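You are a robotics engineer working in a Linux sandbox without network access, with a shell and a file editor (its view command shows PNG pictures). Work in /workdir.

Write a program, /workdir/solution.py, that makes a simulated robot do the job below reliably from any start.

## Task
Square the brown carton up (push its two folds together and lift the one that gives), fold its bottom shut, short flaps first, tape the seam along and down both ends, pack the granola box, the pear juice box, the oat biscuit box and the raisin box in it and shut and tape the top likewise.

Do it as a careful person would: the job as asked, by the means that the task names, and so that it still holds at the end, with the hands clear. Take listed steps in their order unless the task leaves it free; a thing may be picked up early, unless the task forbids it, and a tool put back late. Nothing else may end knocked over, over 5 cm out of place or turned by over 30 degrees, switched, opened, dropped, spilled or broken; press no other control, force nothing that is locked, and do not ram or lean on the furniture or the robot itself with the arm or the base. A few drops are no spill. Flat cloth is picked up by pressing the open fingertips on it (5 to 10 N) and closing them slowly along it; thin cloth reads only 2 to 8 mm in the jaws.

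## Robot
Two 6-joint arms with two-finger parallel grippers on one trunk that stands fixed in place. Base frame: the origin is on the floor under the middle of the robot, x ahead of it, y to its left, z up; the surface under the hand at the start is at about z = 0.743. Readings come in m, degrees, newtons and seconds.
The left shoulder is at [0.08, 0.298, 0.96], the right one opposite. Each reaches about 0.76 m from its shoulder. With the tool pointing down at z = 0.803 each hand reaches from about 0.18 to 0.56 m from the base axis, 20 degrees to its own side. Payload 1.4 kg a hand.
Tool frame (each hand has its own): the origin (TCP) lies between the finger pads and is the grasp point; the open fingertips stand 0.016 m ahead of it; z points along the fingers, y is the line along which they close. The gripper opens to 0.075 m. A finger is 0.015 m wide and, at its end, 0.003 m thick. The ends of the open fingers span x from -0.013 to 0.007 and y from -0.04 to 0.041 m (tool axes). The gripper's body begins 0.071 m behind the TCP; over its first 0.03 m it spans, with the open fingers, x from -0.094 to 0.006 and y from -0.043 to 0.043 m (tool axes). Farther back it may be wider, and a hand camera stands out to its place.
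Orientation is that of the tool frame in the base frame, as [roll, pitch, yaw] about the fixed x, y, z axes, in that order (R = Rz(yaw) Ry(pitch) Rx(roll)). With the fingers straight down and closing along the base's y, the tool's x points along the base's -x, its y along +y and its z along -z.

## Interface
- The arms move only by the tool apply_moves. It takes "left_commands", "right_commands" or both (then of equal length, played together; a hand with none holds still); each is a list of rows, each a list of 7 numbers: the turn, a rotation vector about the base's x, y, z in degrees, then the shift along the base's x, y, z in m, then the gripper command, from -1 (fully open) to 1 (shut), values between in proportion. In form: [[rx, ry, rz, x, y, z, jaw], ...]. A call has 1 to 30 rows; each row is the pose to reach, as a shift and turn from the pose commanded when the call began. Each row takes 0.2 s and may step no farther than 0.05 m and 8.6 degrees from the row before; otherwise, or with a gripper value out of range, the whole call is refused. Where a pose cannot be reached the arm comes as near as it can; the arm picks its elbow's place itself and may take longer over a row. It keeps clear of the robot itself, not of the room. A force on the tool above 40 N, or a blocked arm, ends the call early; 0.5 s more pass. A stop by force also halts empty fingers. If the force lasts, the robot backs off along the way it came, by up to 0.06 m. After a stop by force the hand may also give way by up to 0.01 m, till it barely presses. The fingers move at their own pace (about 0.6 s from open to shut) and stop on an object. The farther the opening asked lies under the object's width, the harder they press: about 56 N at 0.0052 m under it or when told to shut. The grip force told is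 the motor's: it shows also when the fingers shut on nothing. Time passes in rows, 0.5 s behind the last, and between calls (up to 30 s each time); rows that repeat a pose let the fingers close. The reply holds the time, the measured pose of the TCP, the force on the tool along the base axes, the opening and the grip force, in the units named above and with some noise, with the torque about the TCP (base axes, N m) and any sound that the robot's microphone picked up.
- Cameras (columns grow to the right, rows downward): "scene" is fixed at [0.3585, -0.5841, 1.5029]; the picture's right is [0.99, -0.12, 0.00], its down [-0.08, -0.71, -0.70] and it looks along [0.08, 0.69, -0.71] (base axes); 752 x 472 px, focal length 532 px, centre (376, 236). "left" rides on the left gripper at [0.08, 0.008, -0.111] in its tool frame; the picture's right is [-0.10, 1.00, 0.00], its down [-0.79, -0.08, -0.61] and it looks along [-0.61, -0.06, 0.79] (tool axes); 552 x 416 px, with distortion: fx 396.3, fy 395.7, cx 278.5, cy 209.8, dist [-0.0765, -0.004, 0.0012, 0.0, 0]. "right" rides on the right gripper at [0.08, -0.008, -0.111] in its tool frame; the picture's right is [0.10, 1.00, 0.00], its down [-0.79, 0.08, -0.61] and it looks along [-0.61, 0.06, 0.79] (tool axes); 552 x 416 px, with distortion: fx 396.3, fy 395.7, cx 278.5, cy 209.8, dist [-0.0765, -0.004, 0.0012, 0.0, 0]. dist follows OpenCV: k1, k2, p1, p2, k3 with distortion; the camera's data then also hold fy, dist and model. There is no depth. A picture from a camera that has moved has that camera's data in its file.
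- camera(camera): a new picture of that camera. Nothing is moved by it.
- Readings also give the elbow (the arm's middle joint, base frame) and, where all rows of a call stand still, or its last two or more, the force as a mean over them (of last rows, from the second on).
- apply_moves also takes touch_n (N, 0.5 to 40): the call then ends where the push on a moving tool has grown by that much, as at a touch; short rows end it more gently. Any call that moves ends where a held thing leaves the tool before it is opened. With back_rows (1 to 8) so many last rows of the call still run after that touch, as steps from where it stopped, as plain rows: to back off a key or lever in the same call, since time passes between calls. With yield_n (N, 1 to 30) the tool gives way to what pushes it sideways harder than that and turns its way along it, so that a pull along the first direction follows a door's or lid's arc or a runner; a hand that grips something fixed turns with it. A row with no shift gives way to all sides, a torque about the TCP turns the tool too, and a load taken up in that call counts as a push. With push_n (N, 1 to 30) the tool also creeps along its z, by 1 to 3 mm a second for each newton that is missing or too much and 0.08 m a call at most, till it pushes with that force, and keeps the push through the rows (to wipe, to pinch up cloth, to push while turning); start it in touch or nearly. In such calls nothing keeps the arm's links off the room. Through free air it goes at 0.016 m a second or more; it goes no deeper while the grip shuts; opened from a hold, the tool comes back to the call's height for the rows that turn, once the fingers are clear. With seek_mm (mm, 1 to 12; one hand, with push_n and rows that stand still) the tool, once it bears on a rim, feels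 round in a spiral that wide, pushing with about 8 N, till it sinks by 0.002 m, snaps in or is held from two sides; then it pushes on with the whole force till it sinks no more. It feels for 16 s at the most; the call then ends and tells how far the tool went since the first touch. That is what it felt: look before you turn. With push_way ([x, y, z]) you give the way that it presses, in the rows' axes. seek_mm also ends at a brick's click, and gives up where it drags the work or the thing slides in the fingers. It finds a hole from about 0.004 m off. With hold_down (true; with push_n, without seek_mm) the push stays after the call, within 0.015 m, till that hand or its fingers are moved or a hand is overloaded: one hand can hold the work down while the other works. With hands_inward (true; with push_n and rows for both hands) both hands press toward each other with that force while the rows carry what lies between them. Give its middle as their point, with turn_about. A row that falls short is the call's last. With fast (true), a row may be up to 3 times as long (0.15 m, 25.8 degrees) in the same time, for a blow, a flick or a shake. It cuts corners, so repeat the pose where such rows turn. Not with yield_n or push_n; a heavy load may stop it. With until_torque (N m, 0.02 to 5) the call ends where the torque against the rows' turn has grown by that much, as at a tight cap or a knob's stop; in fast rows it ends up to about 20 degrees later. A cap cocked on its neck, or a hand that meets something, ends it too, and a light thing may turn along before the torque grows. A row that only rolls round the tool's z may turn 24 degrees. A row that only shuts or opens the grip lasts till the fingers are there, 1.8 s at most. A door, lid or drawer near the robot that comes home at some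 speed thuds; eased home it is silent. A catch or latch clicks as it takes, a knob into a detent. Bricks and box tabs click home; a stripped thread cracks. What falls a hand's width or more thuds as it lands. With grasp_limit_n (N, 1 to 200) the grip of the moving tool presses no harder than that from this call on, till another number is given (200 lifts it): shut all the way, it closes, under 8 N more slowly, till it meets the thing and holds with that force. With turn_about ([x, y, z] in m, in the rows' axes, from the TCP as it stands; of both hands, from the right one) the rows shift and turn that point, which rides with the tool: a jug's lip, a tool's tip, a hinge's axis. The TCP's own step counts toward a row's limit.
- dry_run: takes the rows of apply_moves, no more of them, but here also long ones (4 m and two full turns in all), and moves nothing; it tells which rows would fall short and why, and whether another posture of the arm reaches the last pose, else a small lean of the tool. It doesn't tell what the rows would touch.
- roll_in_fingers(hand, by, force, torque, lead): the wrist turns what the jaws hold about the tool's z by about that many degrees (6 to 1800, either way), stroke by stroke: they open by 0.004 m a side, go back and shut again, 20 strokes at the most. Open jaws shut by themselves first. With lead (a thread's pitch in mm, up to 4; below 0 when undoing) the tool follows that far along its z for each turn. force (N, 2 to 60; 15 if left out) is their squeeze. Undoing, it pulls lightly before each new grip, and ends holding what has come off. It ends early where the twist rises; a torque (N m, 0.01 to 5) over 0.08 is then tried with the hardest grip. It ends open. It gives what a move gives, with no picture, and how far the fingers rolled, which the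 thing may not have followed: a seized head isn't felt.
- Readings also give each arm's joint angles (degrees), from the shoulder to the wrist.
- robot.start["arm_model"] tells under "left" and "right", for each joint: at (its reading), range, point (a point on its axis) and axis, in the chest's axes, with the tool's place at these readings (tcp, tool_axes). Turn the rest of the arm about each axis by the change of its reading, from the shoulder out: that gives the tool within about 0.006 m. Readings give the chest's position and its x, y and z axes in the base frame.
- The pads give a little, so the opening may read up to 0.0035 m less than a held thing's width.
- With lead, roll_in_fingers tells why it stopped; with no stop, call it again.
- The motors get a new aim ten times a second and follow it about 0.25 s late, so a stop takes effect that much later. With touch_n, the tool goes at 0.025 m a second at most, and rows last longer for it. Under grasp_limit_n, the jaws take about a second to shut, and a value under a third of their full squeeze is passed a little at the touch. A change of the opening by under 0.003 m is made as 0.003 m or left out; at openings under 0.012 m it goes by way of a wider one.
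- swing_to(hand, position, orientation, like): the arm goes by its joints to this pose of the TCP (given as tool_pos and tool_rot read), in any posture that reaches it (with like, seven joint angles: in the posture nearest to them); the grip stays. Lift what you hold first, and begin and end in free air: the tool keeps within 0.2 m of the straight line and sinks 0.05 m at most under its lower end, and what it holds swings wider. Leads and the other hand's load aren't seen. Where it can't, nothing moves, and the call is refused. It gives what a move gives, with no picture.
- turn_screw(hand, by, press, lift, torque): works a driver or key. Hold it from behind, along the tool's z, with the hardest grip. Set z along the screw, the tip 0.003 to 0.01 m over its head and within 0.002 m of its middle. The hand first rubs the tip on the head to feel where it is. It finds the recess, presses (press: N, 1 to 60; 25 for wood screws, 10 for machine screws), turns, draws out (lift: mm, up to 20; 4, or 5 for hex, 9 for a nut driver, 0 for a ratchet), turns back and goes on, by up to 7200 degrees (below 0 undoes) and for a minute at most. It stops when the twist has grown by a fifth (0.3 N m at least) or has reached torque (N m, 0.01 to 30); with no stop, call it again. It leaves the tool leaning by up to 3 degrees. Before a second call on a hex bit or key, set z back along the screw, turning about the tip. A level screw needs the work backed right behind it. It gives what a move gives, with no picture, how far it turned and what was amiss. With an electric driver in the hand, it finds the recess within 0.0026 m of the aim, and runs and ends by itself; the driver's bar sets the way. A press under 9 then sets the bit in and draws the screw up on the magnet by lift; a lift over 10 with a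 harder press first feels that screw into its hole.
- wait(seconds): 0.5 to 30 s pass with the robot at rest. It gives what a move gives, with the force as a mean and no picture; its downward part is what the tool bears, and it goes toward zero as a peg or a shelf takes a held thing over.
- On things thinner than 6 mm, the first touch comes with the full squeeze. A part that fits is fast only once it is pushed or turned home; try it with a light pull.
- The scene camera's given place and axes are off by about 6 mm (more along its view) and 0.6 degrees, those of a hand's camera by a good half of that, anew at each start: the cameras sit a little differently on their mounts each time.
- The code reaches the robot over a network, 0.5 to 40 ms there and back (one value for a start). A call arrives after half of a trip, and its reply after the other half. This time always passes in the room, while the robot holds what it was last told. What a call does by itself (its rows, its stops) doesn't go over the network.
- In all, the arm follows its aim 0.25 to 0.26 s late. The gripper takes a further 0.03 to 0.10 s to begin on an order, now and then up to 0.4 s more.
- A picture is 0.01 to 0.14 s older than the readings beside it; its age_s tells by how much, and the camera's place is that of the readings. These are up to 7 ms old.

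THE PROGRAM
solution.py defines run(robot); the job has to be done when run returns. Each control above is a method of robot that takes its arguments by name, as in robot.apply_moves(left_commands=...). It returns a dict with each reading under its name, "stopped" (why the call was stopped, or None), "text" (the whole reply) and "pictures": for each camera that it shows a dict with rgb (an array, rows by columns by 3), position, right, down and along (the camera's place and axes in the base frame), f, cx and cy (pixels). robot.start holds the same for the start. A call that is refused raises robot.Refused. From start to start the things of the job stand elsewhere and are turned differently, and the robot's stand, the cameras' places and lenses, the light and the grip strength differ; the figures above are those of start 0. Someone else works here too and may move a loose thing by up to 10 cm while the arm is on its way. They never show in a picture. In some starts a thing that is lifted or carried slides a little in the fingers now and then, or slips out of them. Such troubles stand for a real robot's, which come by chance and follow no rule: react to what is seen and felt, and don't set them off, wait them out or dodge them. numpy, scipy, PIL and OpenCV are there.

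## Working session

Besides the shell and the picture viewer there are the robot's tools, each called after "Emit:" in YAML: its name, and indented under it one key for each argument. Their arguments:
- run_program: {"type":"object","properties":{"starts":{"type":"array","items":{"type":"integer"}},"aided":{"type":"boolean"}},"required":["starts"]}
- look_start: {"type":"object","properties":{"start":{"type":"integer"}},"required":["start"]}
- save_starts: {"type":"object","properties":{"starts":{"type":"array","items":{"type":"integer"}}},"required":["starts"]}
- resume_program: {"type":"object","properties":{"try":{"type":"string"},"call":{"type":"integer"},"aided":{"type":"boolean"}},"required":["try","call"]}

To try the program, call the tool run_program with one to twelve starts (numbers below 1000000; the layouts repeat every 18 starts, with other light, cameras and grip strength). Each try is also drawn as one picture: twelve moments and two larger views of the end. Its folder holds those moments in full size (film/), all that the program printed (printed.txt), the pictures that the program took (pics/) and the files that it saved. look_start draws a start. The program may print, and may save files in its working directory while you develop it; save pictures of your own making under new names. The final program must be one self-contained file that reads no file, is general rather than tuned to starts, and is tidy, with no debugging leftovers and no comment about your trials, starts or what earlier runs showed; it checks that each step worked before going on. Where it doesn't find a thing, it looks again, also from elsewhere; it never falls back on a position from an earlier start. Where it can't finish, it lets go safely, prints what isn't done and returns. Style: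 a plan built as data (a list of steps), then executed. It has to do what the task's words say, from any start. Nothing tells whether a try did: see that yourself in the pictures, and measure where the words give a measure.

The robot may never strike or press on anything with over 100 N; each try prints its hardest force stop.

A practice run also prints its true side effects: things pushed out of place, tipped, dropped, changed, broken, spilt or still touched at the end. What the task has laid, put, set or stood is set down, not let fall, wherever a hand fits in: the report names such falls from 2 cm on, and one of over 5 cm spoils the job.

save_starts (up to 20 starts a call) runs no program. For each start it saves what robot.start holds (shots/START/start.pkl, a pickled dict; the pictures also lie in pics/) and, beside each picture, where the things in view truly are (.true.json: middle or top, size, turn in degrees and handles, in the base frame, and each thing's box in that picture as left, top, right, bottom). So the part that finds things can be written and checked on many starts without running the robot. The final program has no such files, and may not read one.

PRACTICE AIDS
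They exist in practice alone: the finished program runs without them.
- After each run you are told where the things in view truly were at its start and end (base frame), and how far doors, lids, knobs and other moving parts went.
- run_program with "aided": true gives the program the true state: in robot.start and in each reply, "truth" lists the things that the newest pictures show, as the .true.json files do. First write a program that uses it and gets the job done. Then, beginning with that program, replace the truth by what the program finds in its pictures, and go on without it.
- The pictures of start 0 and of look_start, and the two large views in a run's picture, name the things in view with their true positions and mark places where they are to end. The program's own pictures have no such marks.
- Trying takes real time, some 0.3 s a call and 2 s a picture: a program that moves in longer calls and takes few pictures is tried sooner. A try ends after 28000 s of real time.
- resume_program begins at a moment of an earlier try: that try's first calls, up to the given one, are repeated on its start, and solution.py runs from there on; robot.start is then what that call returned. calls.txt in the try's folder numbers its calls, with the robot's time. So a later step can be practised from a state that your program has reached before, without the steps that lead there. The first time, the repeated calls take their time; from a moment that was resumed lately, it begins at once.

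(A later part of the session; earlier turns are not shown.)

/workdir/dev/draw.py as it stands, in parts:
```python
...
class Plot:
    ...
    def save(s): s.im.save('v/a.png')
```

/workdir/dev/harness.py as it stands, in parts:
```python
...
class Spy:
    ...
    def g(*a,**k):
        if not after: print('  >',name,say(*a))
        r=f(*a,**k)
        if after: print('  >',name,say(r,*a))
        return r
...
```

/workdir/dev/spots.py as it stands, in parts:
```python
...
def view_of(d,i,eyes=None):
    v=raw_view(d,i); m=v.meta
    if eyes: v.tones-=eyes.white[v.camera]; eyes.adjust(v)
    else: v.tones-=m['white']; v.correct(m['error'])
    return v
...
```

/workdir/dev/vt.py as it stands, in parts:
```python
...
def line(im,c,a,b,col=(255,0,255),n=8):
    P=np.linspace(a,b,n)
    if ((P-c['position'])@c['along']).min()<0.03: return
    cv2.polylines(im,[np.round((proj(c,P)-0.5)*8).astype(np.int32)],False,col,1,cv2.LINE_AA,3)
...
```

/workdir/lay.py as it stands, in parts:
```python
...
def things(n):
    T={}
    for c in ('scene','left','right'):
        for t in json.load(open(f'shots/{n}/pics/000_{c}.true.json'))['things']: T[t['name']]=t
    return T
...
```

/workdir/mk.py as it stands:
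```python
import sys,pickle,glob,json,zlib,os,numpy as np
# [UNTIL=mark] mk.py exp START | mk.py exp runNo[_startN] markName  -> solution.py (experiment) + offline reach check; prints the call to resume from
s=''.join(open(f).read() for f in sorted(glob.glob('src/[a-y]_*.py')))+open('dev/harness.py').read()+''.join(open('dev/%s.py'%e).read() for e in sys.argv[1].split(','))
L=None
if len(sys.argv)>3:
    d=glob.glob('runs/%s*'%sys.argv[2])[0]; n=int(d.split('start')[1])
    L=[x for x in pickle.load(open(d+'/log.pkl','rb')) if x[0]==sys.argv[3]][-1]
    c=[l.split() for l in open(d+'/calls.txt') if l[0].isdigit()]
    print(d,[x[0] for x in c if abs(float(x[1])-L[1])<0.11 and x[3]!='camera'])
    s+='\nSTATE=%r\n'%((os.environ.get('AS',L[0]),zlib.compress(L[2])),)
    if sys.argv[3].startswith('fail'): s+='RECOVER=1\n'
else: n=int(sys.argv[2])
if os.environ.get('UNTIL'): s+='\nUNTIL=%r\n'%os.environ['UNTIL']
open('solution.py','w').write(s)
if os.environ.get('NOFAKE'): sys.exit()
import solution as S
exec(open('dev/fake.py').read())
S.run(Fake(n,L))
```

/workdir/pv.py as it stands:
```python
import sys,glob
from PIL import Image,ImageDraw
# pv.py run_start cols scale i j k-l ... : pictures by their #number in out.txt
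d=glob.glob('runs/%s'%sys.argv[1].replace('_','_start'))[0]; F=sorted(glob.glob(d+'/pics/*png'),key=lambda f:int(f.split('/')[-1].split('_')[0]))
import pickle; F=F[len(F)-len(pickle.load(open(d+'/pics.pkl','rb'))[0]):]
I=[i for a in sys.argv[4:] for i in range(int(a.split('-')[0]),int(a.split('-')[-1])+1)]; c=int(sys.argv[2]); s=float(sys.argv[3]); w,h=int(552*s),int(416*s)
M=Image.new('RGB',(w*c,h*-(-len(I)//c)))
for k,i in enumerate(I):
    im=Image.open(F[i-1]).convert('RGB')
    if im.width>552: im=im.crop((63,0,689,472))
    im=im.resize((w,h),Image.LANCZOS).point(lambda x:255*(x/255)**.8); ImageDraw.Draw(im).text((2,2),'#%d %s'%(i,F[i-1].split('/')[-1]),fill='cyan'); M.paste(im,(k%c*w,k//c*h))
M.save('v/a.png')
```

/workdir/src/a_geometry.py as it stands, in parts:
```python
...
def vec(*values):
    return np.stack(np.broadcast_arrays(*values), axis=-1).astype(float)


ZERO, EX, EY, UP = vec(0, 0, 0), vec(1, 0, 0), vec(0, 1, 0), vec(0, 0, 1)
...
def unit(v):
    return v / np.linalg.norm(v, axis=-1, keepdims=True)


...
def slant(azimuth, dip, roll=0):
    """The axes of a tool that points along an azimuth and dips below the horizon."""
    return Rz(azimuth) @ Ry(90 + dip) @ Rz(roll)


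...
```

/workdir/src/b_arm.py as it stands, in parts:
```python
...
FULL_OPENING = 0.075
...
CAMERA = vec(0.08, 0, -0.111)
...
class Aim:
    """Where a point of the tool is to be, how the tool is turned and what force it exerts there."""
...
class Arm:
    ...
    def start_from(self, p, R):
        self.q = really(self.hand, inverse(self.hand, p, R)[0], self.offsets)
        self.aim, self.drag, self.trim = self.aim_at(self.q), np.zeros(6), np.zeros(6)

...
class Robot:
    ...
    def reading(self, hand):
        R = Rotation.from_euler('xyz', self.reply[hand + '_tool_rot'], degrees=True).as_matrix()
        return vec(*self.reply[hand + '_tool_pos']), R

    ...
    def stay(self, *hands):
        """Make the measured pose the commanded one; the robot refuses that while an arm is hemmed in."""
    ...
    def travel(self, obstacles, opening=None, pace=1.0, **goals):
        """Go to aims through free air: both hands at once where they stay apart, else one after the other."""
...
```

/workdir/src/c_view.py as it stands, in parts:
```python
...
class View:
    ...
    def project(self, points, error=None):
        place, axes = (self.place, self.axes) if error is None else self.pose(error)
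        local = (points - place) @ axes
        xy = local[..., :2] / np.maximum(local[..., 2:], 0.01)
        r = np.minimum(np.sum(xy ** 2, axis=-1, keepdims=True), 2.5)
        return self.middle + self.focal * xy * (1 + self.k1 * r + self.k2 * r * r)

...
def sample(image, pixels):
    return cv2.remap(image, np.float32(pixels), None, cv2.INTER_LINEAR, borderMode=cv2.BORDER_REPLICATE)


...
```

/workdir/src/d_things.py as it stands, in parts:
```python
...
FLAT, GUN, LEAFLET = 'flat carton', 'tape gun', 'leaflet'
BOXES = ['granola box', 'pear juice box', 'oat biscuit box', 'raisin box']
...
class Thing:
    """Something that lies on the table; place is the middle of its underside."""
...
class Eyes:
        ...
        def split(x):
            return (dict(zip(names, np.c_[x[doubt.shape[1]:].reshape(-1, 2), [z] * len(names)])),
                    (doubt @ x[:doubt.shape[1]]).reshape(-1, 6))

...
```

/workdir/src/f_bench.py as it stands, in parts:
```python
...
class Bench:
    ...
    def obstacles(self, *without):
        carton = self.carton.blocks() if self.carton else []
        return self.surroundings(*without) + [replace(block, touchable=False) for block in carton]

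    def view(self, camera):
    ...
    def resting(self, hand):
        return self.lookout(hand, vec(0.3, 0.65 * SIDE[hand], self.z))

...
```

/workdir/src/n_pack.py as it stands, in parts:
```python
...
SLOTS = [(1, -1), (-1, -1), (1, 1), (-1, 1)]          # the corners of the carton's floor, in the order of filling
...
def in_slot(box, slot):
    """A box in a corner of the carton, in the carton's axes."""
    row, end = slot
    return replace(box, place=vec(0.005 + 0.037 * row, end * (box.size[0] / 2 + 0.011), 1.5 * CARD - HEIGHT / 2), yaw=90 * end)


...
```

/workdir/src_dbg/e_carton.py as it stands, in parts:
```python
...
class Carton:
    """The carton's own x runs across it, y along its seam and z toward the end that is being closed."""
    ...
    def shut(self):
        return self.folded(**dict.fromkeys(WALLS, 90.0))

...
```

```bash
cd /workdir && for s in 248 251 256 258; do echo "== $s"; n=$(grep -n "swing_to" runs/151_start$s/calls.txt | cut -d: -f1 | tr '\n' ' '); echo $n; done; head -3 runs/151_start248/calls.txt; cat > dev/t.py <<'EOF'
for s in (248,251,256,258):
    L=[l.split() for l in open('runs/151_start%d/calls.txt'%s) if l[0].isdigit()]
    for i,l in enumerate(L[:-1]):
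        if l[3]=='swing_to' and L[i+1][3]=='swing_to':
            print(s,l[:2],' '.join(('c' if x[3]=='camera' else 'S' if x[3]=='swing_to' else '%.1f'%(float(x[1])-float(p[1]))) for p,x in zip(L[i-45:i+8],L[i-44:i+9])))
EOF
python3 -c "exec(open('dev/t.py').read())"; grep -l "held thing left" runs/14[12]*/printed.txt | xargs grep -c "held thing"
```

```text
== 248
69 208 209
== 251
82 320 322 324 326 328 330 332 593 594
== 256
215 216 228 293 294 656 657
== 258
255 256
1 3.8 s apply_moves
2 3.8 s camera
3 3.8 s camera
248 ['208', '409.0'] 0.9 1.6 1.5 0.9 1.7 1.0 1.5 1.1 1.2 0.9 1.7 3.0 2.6 3.9 c c c 8.6 c c 2.5 0.9 c c 5.5 1.8 1.7 2.7 0.9 2.8 1.3 1.3 6.6 3.0 c c 2.5 1.0 c c 5.3 1.5 1.7 2.2 S S 2.8 1.5 1.3 6.8 2.7 c c
251 ['593', '1162.0'] 0.9 c c 5.2 1.8 1.7 6.7 1.7 5.0 2.5 2.6 0.9 c c c 3.2 1.0 1.7 1.7 1.4 1.5 1.5 1.2 0.9 1.6 1.7 1.7 2.2 2.8 2.3 2.2 1.7 1.5 4.2 1.1 1.4 1.5 1.5 1.8 1.5 1.7 3.4 6.9 3.5 S S 3.4 4.6 1.3 6.6 3.8 c c
256 ['215', '388.0'] c c c 5.8 0.9 1.4 1.7 5.0 1.5 2.0 1.1 5.0 c c c 6.3 1.0 1.5 1.8 4.9 1.6 2.1 1.2 4.9 c c c 5.5 0.9 1.4 1.7 2.2 1.9 1.2 4.5 c c c 3.7 0.9 0.8 3.6 4.1 2.1 S S 3.0 1.6 3.0 5.4 c c c
256 ['293', '532.9'] c 5.4 1.0 1.3 1.7 5.0 1.6 1.7 1.3 4.1 c c c 2.6 4.7 1.2 1.1 1.6 1.5 1.0 1.7 1.0 1.5 1.2 0.9 1.0 1.1 1.6 3.0 2.6 3.9 c c c 8.1 c c 2.5 0.9 c c 5.2 1.8 1.8 S S 2.8 1.6 1.4 4.8 c c c
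256 ['656', '1202.9'] 1.5 1.6 1.3 4.6 c c c 5.7 1.0 1.3 1.7 5.0 1.6 1.5 1.1 4.8 c c c 8.2 3.3 3.6 0.9 1.4 1.0 3.7 c c c 4.9 3.3 1.6 1.4 1.0 3.6 c c c 4.1 1.0 0.7 3.6 4.2 2.1 S S 1.0 3.0 1.6 2.9 5.0 c c
258 ['255', '504.9'] 2.6 0.9 c c 4.9 1.8 1.7 6.3 5.2 2.5 2.4 0.9 c c c 3.1 0.9 1.9 1.5 1.6 1.5 1.6 1.1 0.9 1.6 1.7 1.8 1.9 2.5 2.3 2.1 1.9 1.5 4.2 1.1 1.6 1.5 1.5 1.8 1.3 1.8 3.7 7.2 4.3 S S 3.4 5.8 1.4 6.6 2.2 c c
1
```

```bash
cd /workdir
UNTIL=survey NOFAKE=1 python3 mk.py p 251; cat dev/st.py; sed -n 1,75p src/a_geometry.py | grep -n "def \|^[A-Z]" ; grep -n "def slant" -A6 src/*.py
```

```text
import pickle,glob,solution as S
from solution import *
exec(open('dev/fake.py').read())
def state(run,name):
    d=glob.glob('runs/%s*'%run)[0]; n=int(d.split('start')[1]); L=[x for x in pickle.load(open(d+'/log.pkl','rb')) if x[0]==name][-1]
    f=Fake(n,L); B=Bench(f); St,T=pickle.loads(L[2]); old=thaw(St)
    for h in SIDE: vars(B.robot.arms[h]).update(vars(old.robot.arms[h]))
    vars(old.eyes).setdefault('faults',B.eyes.faults); del old.robot; vars(B).update(vars(old)); f.prepare(B); return B,T
exec(open('dev/draw.py').read())
VAR=sorted([n for n in pickle.load(open('dev/maps.pkl','rb')) if n!=24],key=lambda n:(n%18,n))
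def fresh(n):
    f=Fake(n); B=Bench(Spy(f)); B.robot.api.bot=B.robot; f.prepare(B); B.survey(); return B
25:def vec(*values):
29:ZERO, EX, EY, UP = vec(0, 0, 0), vec(1, 0, 0), vec(0, 1, 0), vec(0, 0, 1)
30:LEVEL = EX + EY
33:def norm(v):
37:def unit(v):
41:def sin(degrees):
45:def cos(degrees):
49:def angle_of(x, y):
53:def heading(v):
57:def direction(degrees):
61:def wrap(degrees, period=360):
65:def about_axis(i, degrees):
72:def Rx(degrees):
src/a_geometry.py:84:def slant(azimuth, dip, roll=0):
src/a_geometry.py-85-    """The axes of a tool that points along an azimuth and dips below the horizon."""
src/a_geometry.py-86-    return Rz(azimuth) @ Ry(90 + dip) @ Rz(roll)
src/a_geometry.py-87-
src/a_geometry.py-88-
src/a_geometry.py-89-def turned(R, v):
src/a_geometry.py-90-    return (R @ v[..., None])[..., 0]
```

Emit:
run_program:
  starts: [251]
  aided: true

```text
start 251: the program ran to its end; ended at 25 s after 30 calls; force stops 0; side effects: none; picture: runs/152_start251/film.png
truly, at the start (base frame, m): brown carton middle [0.449, -0.088, 0.733], turned -69.0 degrees; granola box middle [0.242, 0.072, 0.749], turned -106.0 degrees; brown carton inside top [0.408, -0.104, 0.82], turned -69.0 degrees; pear juice box middle [0.348, 0.309, 0.749], turned -173.0 degrees; oat biscuit box middle [0.485, 0.124, 0.746], turned 19.0 degrees; raisin box middle [0.484, 0.245, 0.743], turned -112.0 degrees; brown carton left bottom flap middle [0.353, -0.087, 0.74], turned to 0.0 degrees (shut 90.0, open 0.0); brown carton front bottom flap middle [0.362, -0.121, 0.733], turned to 0.0 degrees (shut 90.0, open 0.0); brown carton left wall middle [0.437, -0.055, 0.74], turned to 2.0 degrees (shut 90.0, open 0.0); brown carton back bottom flap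 middle [0.423, -0.28, 0.743], turned to 0.0 degrees (shut 90.0, open 0.0); brown carton back wall middle [0.511, -0.246, 0.743], turned to 178.0 degrees (shut 90.0, open 0.0); brown carton left top flap middle [0.521, -0.022, 0.74], turned to 0.0 degrees (shut 90.0, open 0.0); brown carton front top flap middle [0.537, -0.054, 0.733], turned to 0.0 degrees (shut 90.0, open 0.0); brown carton back top flap middle [0.598, -0.212, 0.743], turned to 0.0 degrees (shut 90.0, open 0.0)
truly, at the end (base frame, m): brown carton middle [0.449, -0.088, 0.733], turned -69.0 degrees; granola box middle [0.242, 0.072, 0.749], turned -106.0 degrees; brown carton inside top [0.408, -0.104, 0.82], turned -69.0 degrees; pear juice box middle [0.348, 0.309, 0.749], turned -173.0 degrees; oat biscuit box middle [0.485, 0.124, 0.746], turned 19.0 degrees; raisin box middle [0.484, 0.245, 0.743], turned -112.0 degrees; brown carton front bottom flap middle [0.362, -0.121, 0.733], turned to 0.0 degrees (shut 90.0, open 0.0); brown carton left bottom flap middle [0.353, -0.087, 0.74], turned to 0.0 degrees (shut 90.0, open 0.0); brown carton back bottom flap middle [0.423, -0.28, 0.743], turned to 0.0 degrees (shut 90.0, open 0.0); brown carton left wall middle [0.437, -0.055, 0.74], turned to 2.0 degrees (shut 90.0, open 0.0); brown carton back wall middle [0.511, -0.246, 0.743], turned to 178.0 degrees (shut 90.0, open 0.0)
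truly, parts that move: brown carton left bottom flap turns from 90 (shut) to 0 (open) degrees: 0 at the start, 0 to 0 on the way, 0 at the end; brown carton front bottom flap turns from 90 (shut) to 0 (open) degrees: 0 at the start, 0 to 0 on the way, 0 at the end; brown carton left wall turns from 90 (shut) to 0 (open) degrees: 2 at the start, 2 to 2 on the way, 2 at the end; brown carton back bottom flap turns from 90 (shut) to 0 (open) degrees: 0 at the start, 0 to 0 on the way, 0 at the end; brown carton back wall turns from 90 (shut) to 0 (open) degrees: 178 at the start, 178 to 178 on the way, 178 at the end; brown carton left top flap turns from 90 (shut) to 0 (open) degrees: 0 at the start, 0 to 0 on the way, 0 at the end; brown carton front top flap turns from 90 (shut) to 0 (open) degrees: 0 at the start, 0 to 0 on the way, 0 at the end; brown carton back top flap turns from 90 (shut) to 0 (open) degrees: 0 at the start, 0 to 0 on the way, 0 at the end
```

```bash
cd /workdir && cat > dev/g0.py <<'EOF'

def patch(B):
    r=B.robot
    for h,a in r.arms.items():
        a.start_from(*r.reading(h)); r.stay(h); a.opening=0.0
    for n in BOXES: B.packed[n]=in_slot(B.things.pop(n),SLOTS[len(B.packed)])
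    B.carton=B.last_seen=Carton(vec(0.4535,-0.1545,B.z),46,0.0,0.0,True).shut()
EOF
cat > dev/g1.py <<'EOF'

def main(B,done):
    patch(B); r=B.robot; print(B.gun_home)
    B.things[GUN]=g=Thing(GUN,vec(.4,-.558,B.z),0.0)
    for az,dip,dist,at in ((0,100,.33,(0.02,0)),(-45,105,.3,(0.04,0)),(-90,110,.3,(0.0,0)),(30,100,.28,(0.05,0))):
        R=slant(az,dip); sight=R@unit(vec(-0.4,0,0.92))
        try: r.travel(B.obstacles(),FULL_OPENING,right=Aim(g.at(vec(*at,.03))-dist*sight-R@CAMERA,R,point=ZERO),left=B.resting('left')); B.view('right')
        except Failed as e: print(e)
    print(r.api.T['red tape gun'])
EOF
NOFAKE=1 python3 mk.py p,g0,g1 152_start251 survey
```

```text
runs/152_start251 ['27']
```

Emit:
resume_program:
  try: "151_start251"
  call: 636
  aided: true

```text
start 251: the program ran to its end; ended at 1229 s after 8 calls; force stops 0; side effects: none; picture: runs/153_start251/film.png
truly, at the start (base frame, m): brown carton middle [0.449, -0.088, 0.733], turned -69.0 degrees; granola box middle [0.242, 0.072, 0.749], turned -106.0 degrees; brown carton inside top [0.408, -0.104, 0.82], turned -69.0 degrees; pear juice box middle [0.348, 0.309, 0.749], turned -173.0 degrees; oat biscuit box middle [0.485, 0.124, 0.746], turned 19.0 degrees; raisin box middle [0.484, 0.245, 0.743], turned -112.0 degrees; brown carton left bottom flap middle [0.353, -0.087, 0.74], turned to 0.0 degrees (shut 90.0, open 0.0); brown carton front bottom flap middle [0.362, -0.121, 0.733], turned to 0.0 degrees (shut 90.0, open 0.0); brown carton left wall middle [0.437, -0.055, 0.74], turned to 2.0 degrees (shut 90.0, open 0.0); brown carton back bottom flap middle [0.423, -0.28, 0.743], turned to 0.0 degrees (shut 90.0, open 0.0); brown carton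 back wall middle [0.511, -0.246, 0.743], turned to 178.0 degrees (shut 90.0, open 0.0); brown carton left top flap middle [0.521, -0.022, 0.74], turned to 0.0 degrees (shut 90.0, open 0.0); brown carton front top flap middle [0.537, -0.054, 0.733], turned to 0.0 degrees (shut 90.0, open 0.0); brown carton back top flap middle [0.598, -0.212, 0.743], turned to 0.0 degrees (shut 90.0, open 0.0)
truly, at the end (base frame, m): pear juice box middle [0.466, -0.218, 0.756], turned 136.0 degrees; oat biscuit box middle [0.43, -0.085, 0.754], turned 133.0 degrees; raisin box middle [0.398, -0.148, 0.75], turned 135.0 degrees; red tape gun middle [0.473, -0.689, 0.759], turned 20.0 degrees; brown carton right wall middle [0.541, -0.24, 0.784], turned to 89.8 degrees (shut 90.0, open 0.0); brown carton right top flap middle [0.51, -0.21, 0.831], turned to 90.0 degrees (shut 90.0, open 0.0); brown carton back wall middle [0.393, -0.217, 0.784], turned to 90.2 degrees (shut 90.0, open 0.0); brown carton back top flap middle [0.423, -0.186, 0.834], turned to 90.2 degrees (shut 90.0, open 0.0); brown carton front top flap middle [0.484, -0.123, 0.834], turned to 90.3 degrees (shut 90.0, open 0.0)
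truly, parts that move: brown carton left bottom flap turns from 90 (shut) to 0 (open) degrees: 0 at the start, -0.3 to 106 on the way, 89.7 at the end; brown carton front bottom flap turns from 90 (shut) to 0 (open) degrees: 0 at the start, -2.1 to 90.3 on the way, 90 at the end; brown carton left wall turns from 90 (shut) to 0 (open) degrees: 2 at the start, 2 to 135 on the way, 89.8 at the end; brown carton back bottom flap turns from 90 (shut) to 0 (open) degrees: 0 at the start, -9.5 to 90.3 on the way, 90 at the end; brown carton back wall turns from 90 (shut) to 0 (open) degrees: 178 at the start, 45 to 178 on the way, 90.2 at the end; brown carton left top flap turns from 90 (shut) to 0 (open) degrees: 0 at the start, -0.3 to 106.2 on the way, 90 at the end; brown carton front top flap turns from 90 (shut) to 0 (open) degrees: 0 at the start, -7.1 to 90.3 on the way, 90.3 at the end; brown carton back top flap turns from 90 (shut) to 0 (open) degrees: 0 at the start, -0.7 to 90.3 on the way, 90.2 at the end
```

```bash
cd /workdir && cat runs/153_start251/out.txt | cut -c1-500; cat runs/153_start251/calls.txt | tail -9; python3 pv.py 153_251 2 1 1-4 2>&1 | tail -1
```

```text
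Thing(name='tape gun', place=array([ 0.518, -0.535,  0.73 ]), yaw=np.float64(350.44855217454386), stance=(0, 1, 2), tumbled=False)
the right hand cannot reach [ 0.443 -0.561  0.929]
{'name': 'red tape gun', 'centre': [0.474, -0.689, 0.759], 'size': [0.307, 0.125, 0.058], 'yaw': 20.0, 'tilt': 176, 'foot_top_z': [0.718, 0.799], 'handles': [[0.38, -0.705, 0.752]]}
== mark end 1229.0 cpu 0
636 1211.9 s camera
637 1212.7 s swing_to
638 1213.4 s swing_to
639 1218.5 s apply_moves
640 1218.5 s camera
641 1223.2 s apply_moves
642 1223.2 s camera
643 1229.0 s apply_moves
644 1229.0 s camera
IndexError: list index out of range
```

View /workdir/v/a.png

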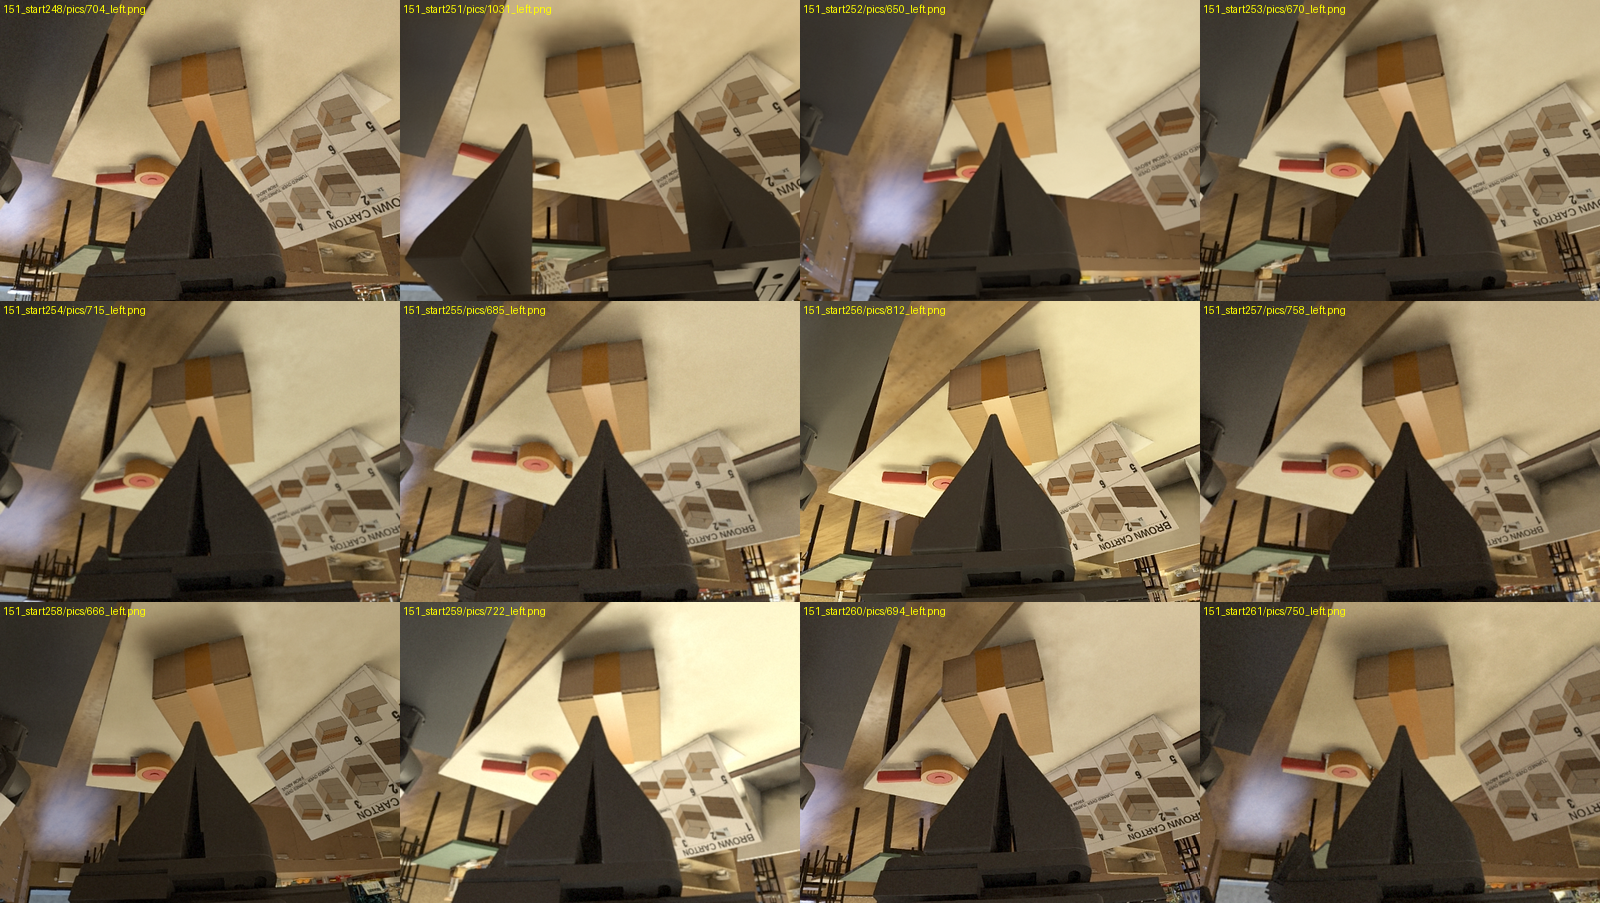

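```bash
cd /workdir && python3 pv.py 153_251 3 1 1-3 2>&1 | tail -1; cp v/a.png v/c.png; cat dev/ov.py | head -12
```

```text
# overlay of arm balls on scene pictures: ov([(run,index),...])
import json
from PIL import Image,ImageDraw
def pic_of(d,i):
    P=pickle.load(open(d+'/pics.pkl','rb'))[0]; F=sorted(f for f in glob.glob(d+'/pics/*.png') if '/000_' not in f); F=F[len(F)-len(P):]
    j=json.load(open(F[i][:-3]+'json')); j['rgb']=np.array(Image.open(F[i]).convert('RGB')); return P[i],j,F[i]
def ov(L,s=2,W=200,cols=4):
    M=Image.new('RGB',(W*s*cols,W*s*-(-len(L)//cols)))
    for k,(run,i) in enumerate(L):
        p,j,f=pic_of(glob.glob('runs/%s*'%run)[0],i); v=View('scene',j,p[3]['balls']); v.correct(p[3]['error']); b=p[3]['balls']
        c=v.project(b[-8,:3]).astype(int); im=Image.fromarray(j['rgb']).point(lambda x:255*(x/255)**.6).crop((*(c-W//2),*(c+W//2))).resize((W*s,W*s),Image.LANCZOS); D=ImageDraw.Draw(im)
        for x in b[len(b)//2+10:]:
```

View /workdir/v/c.png

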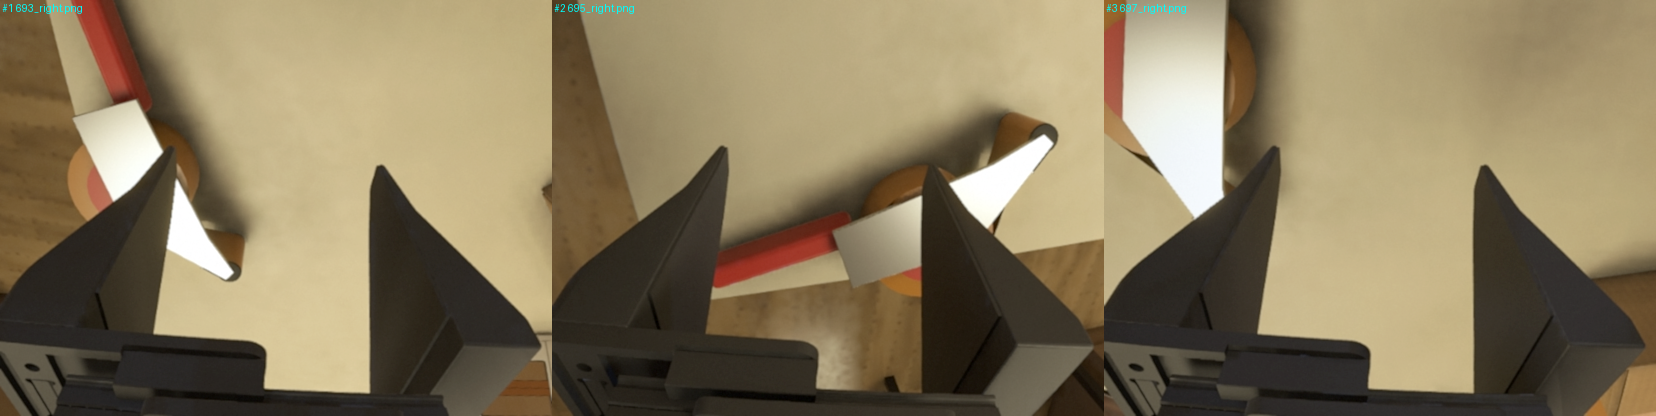

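```bash
cd /workdir
cat > dev/t.py <<'EOF'
exec(open('dev/spots.py').read())
d='runs/153_start251'; g=Thing(GUN,vec(.474,-.689,.73),20.0)
x,y=np.meshgrid(np.arange(-180,181,.5)/1000,np.arange(90,-91,-.5)/1000)
M=Image.new('RGB',(2*x.shape[1],2*x.shape[0]))
for i in range(3):
    v=view_of(d,i); im=Image.fromarray(sample(v.rgb,v.project(g.at(vec(x,y,.058))))); D=ImageDraw.Draw(im)
    for k in range(-150,151,50): D.line([((k+180)*2,0),((k+180)*2,400)],fill='blue'); D.text(((k+180)*2+2,2),str(k),fill='blue')
    for k in (-50,0,50): D.line([(0,(90-k)*2),(800,(90-k)*2)],fill='blue'); D.text((2,(90-k)*2+2),str(k),fill='blue')
    M.paste(im,(i%2*x.shape[1],i//2*x.shape[0]))
M.save('v/c.png')
EOF
python3 -c "exec(open('dev/t.py').read())"
```

```text
(no output)
```

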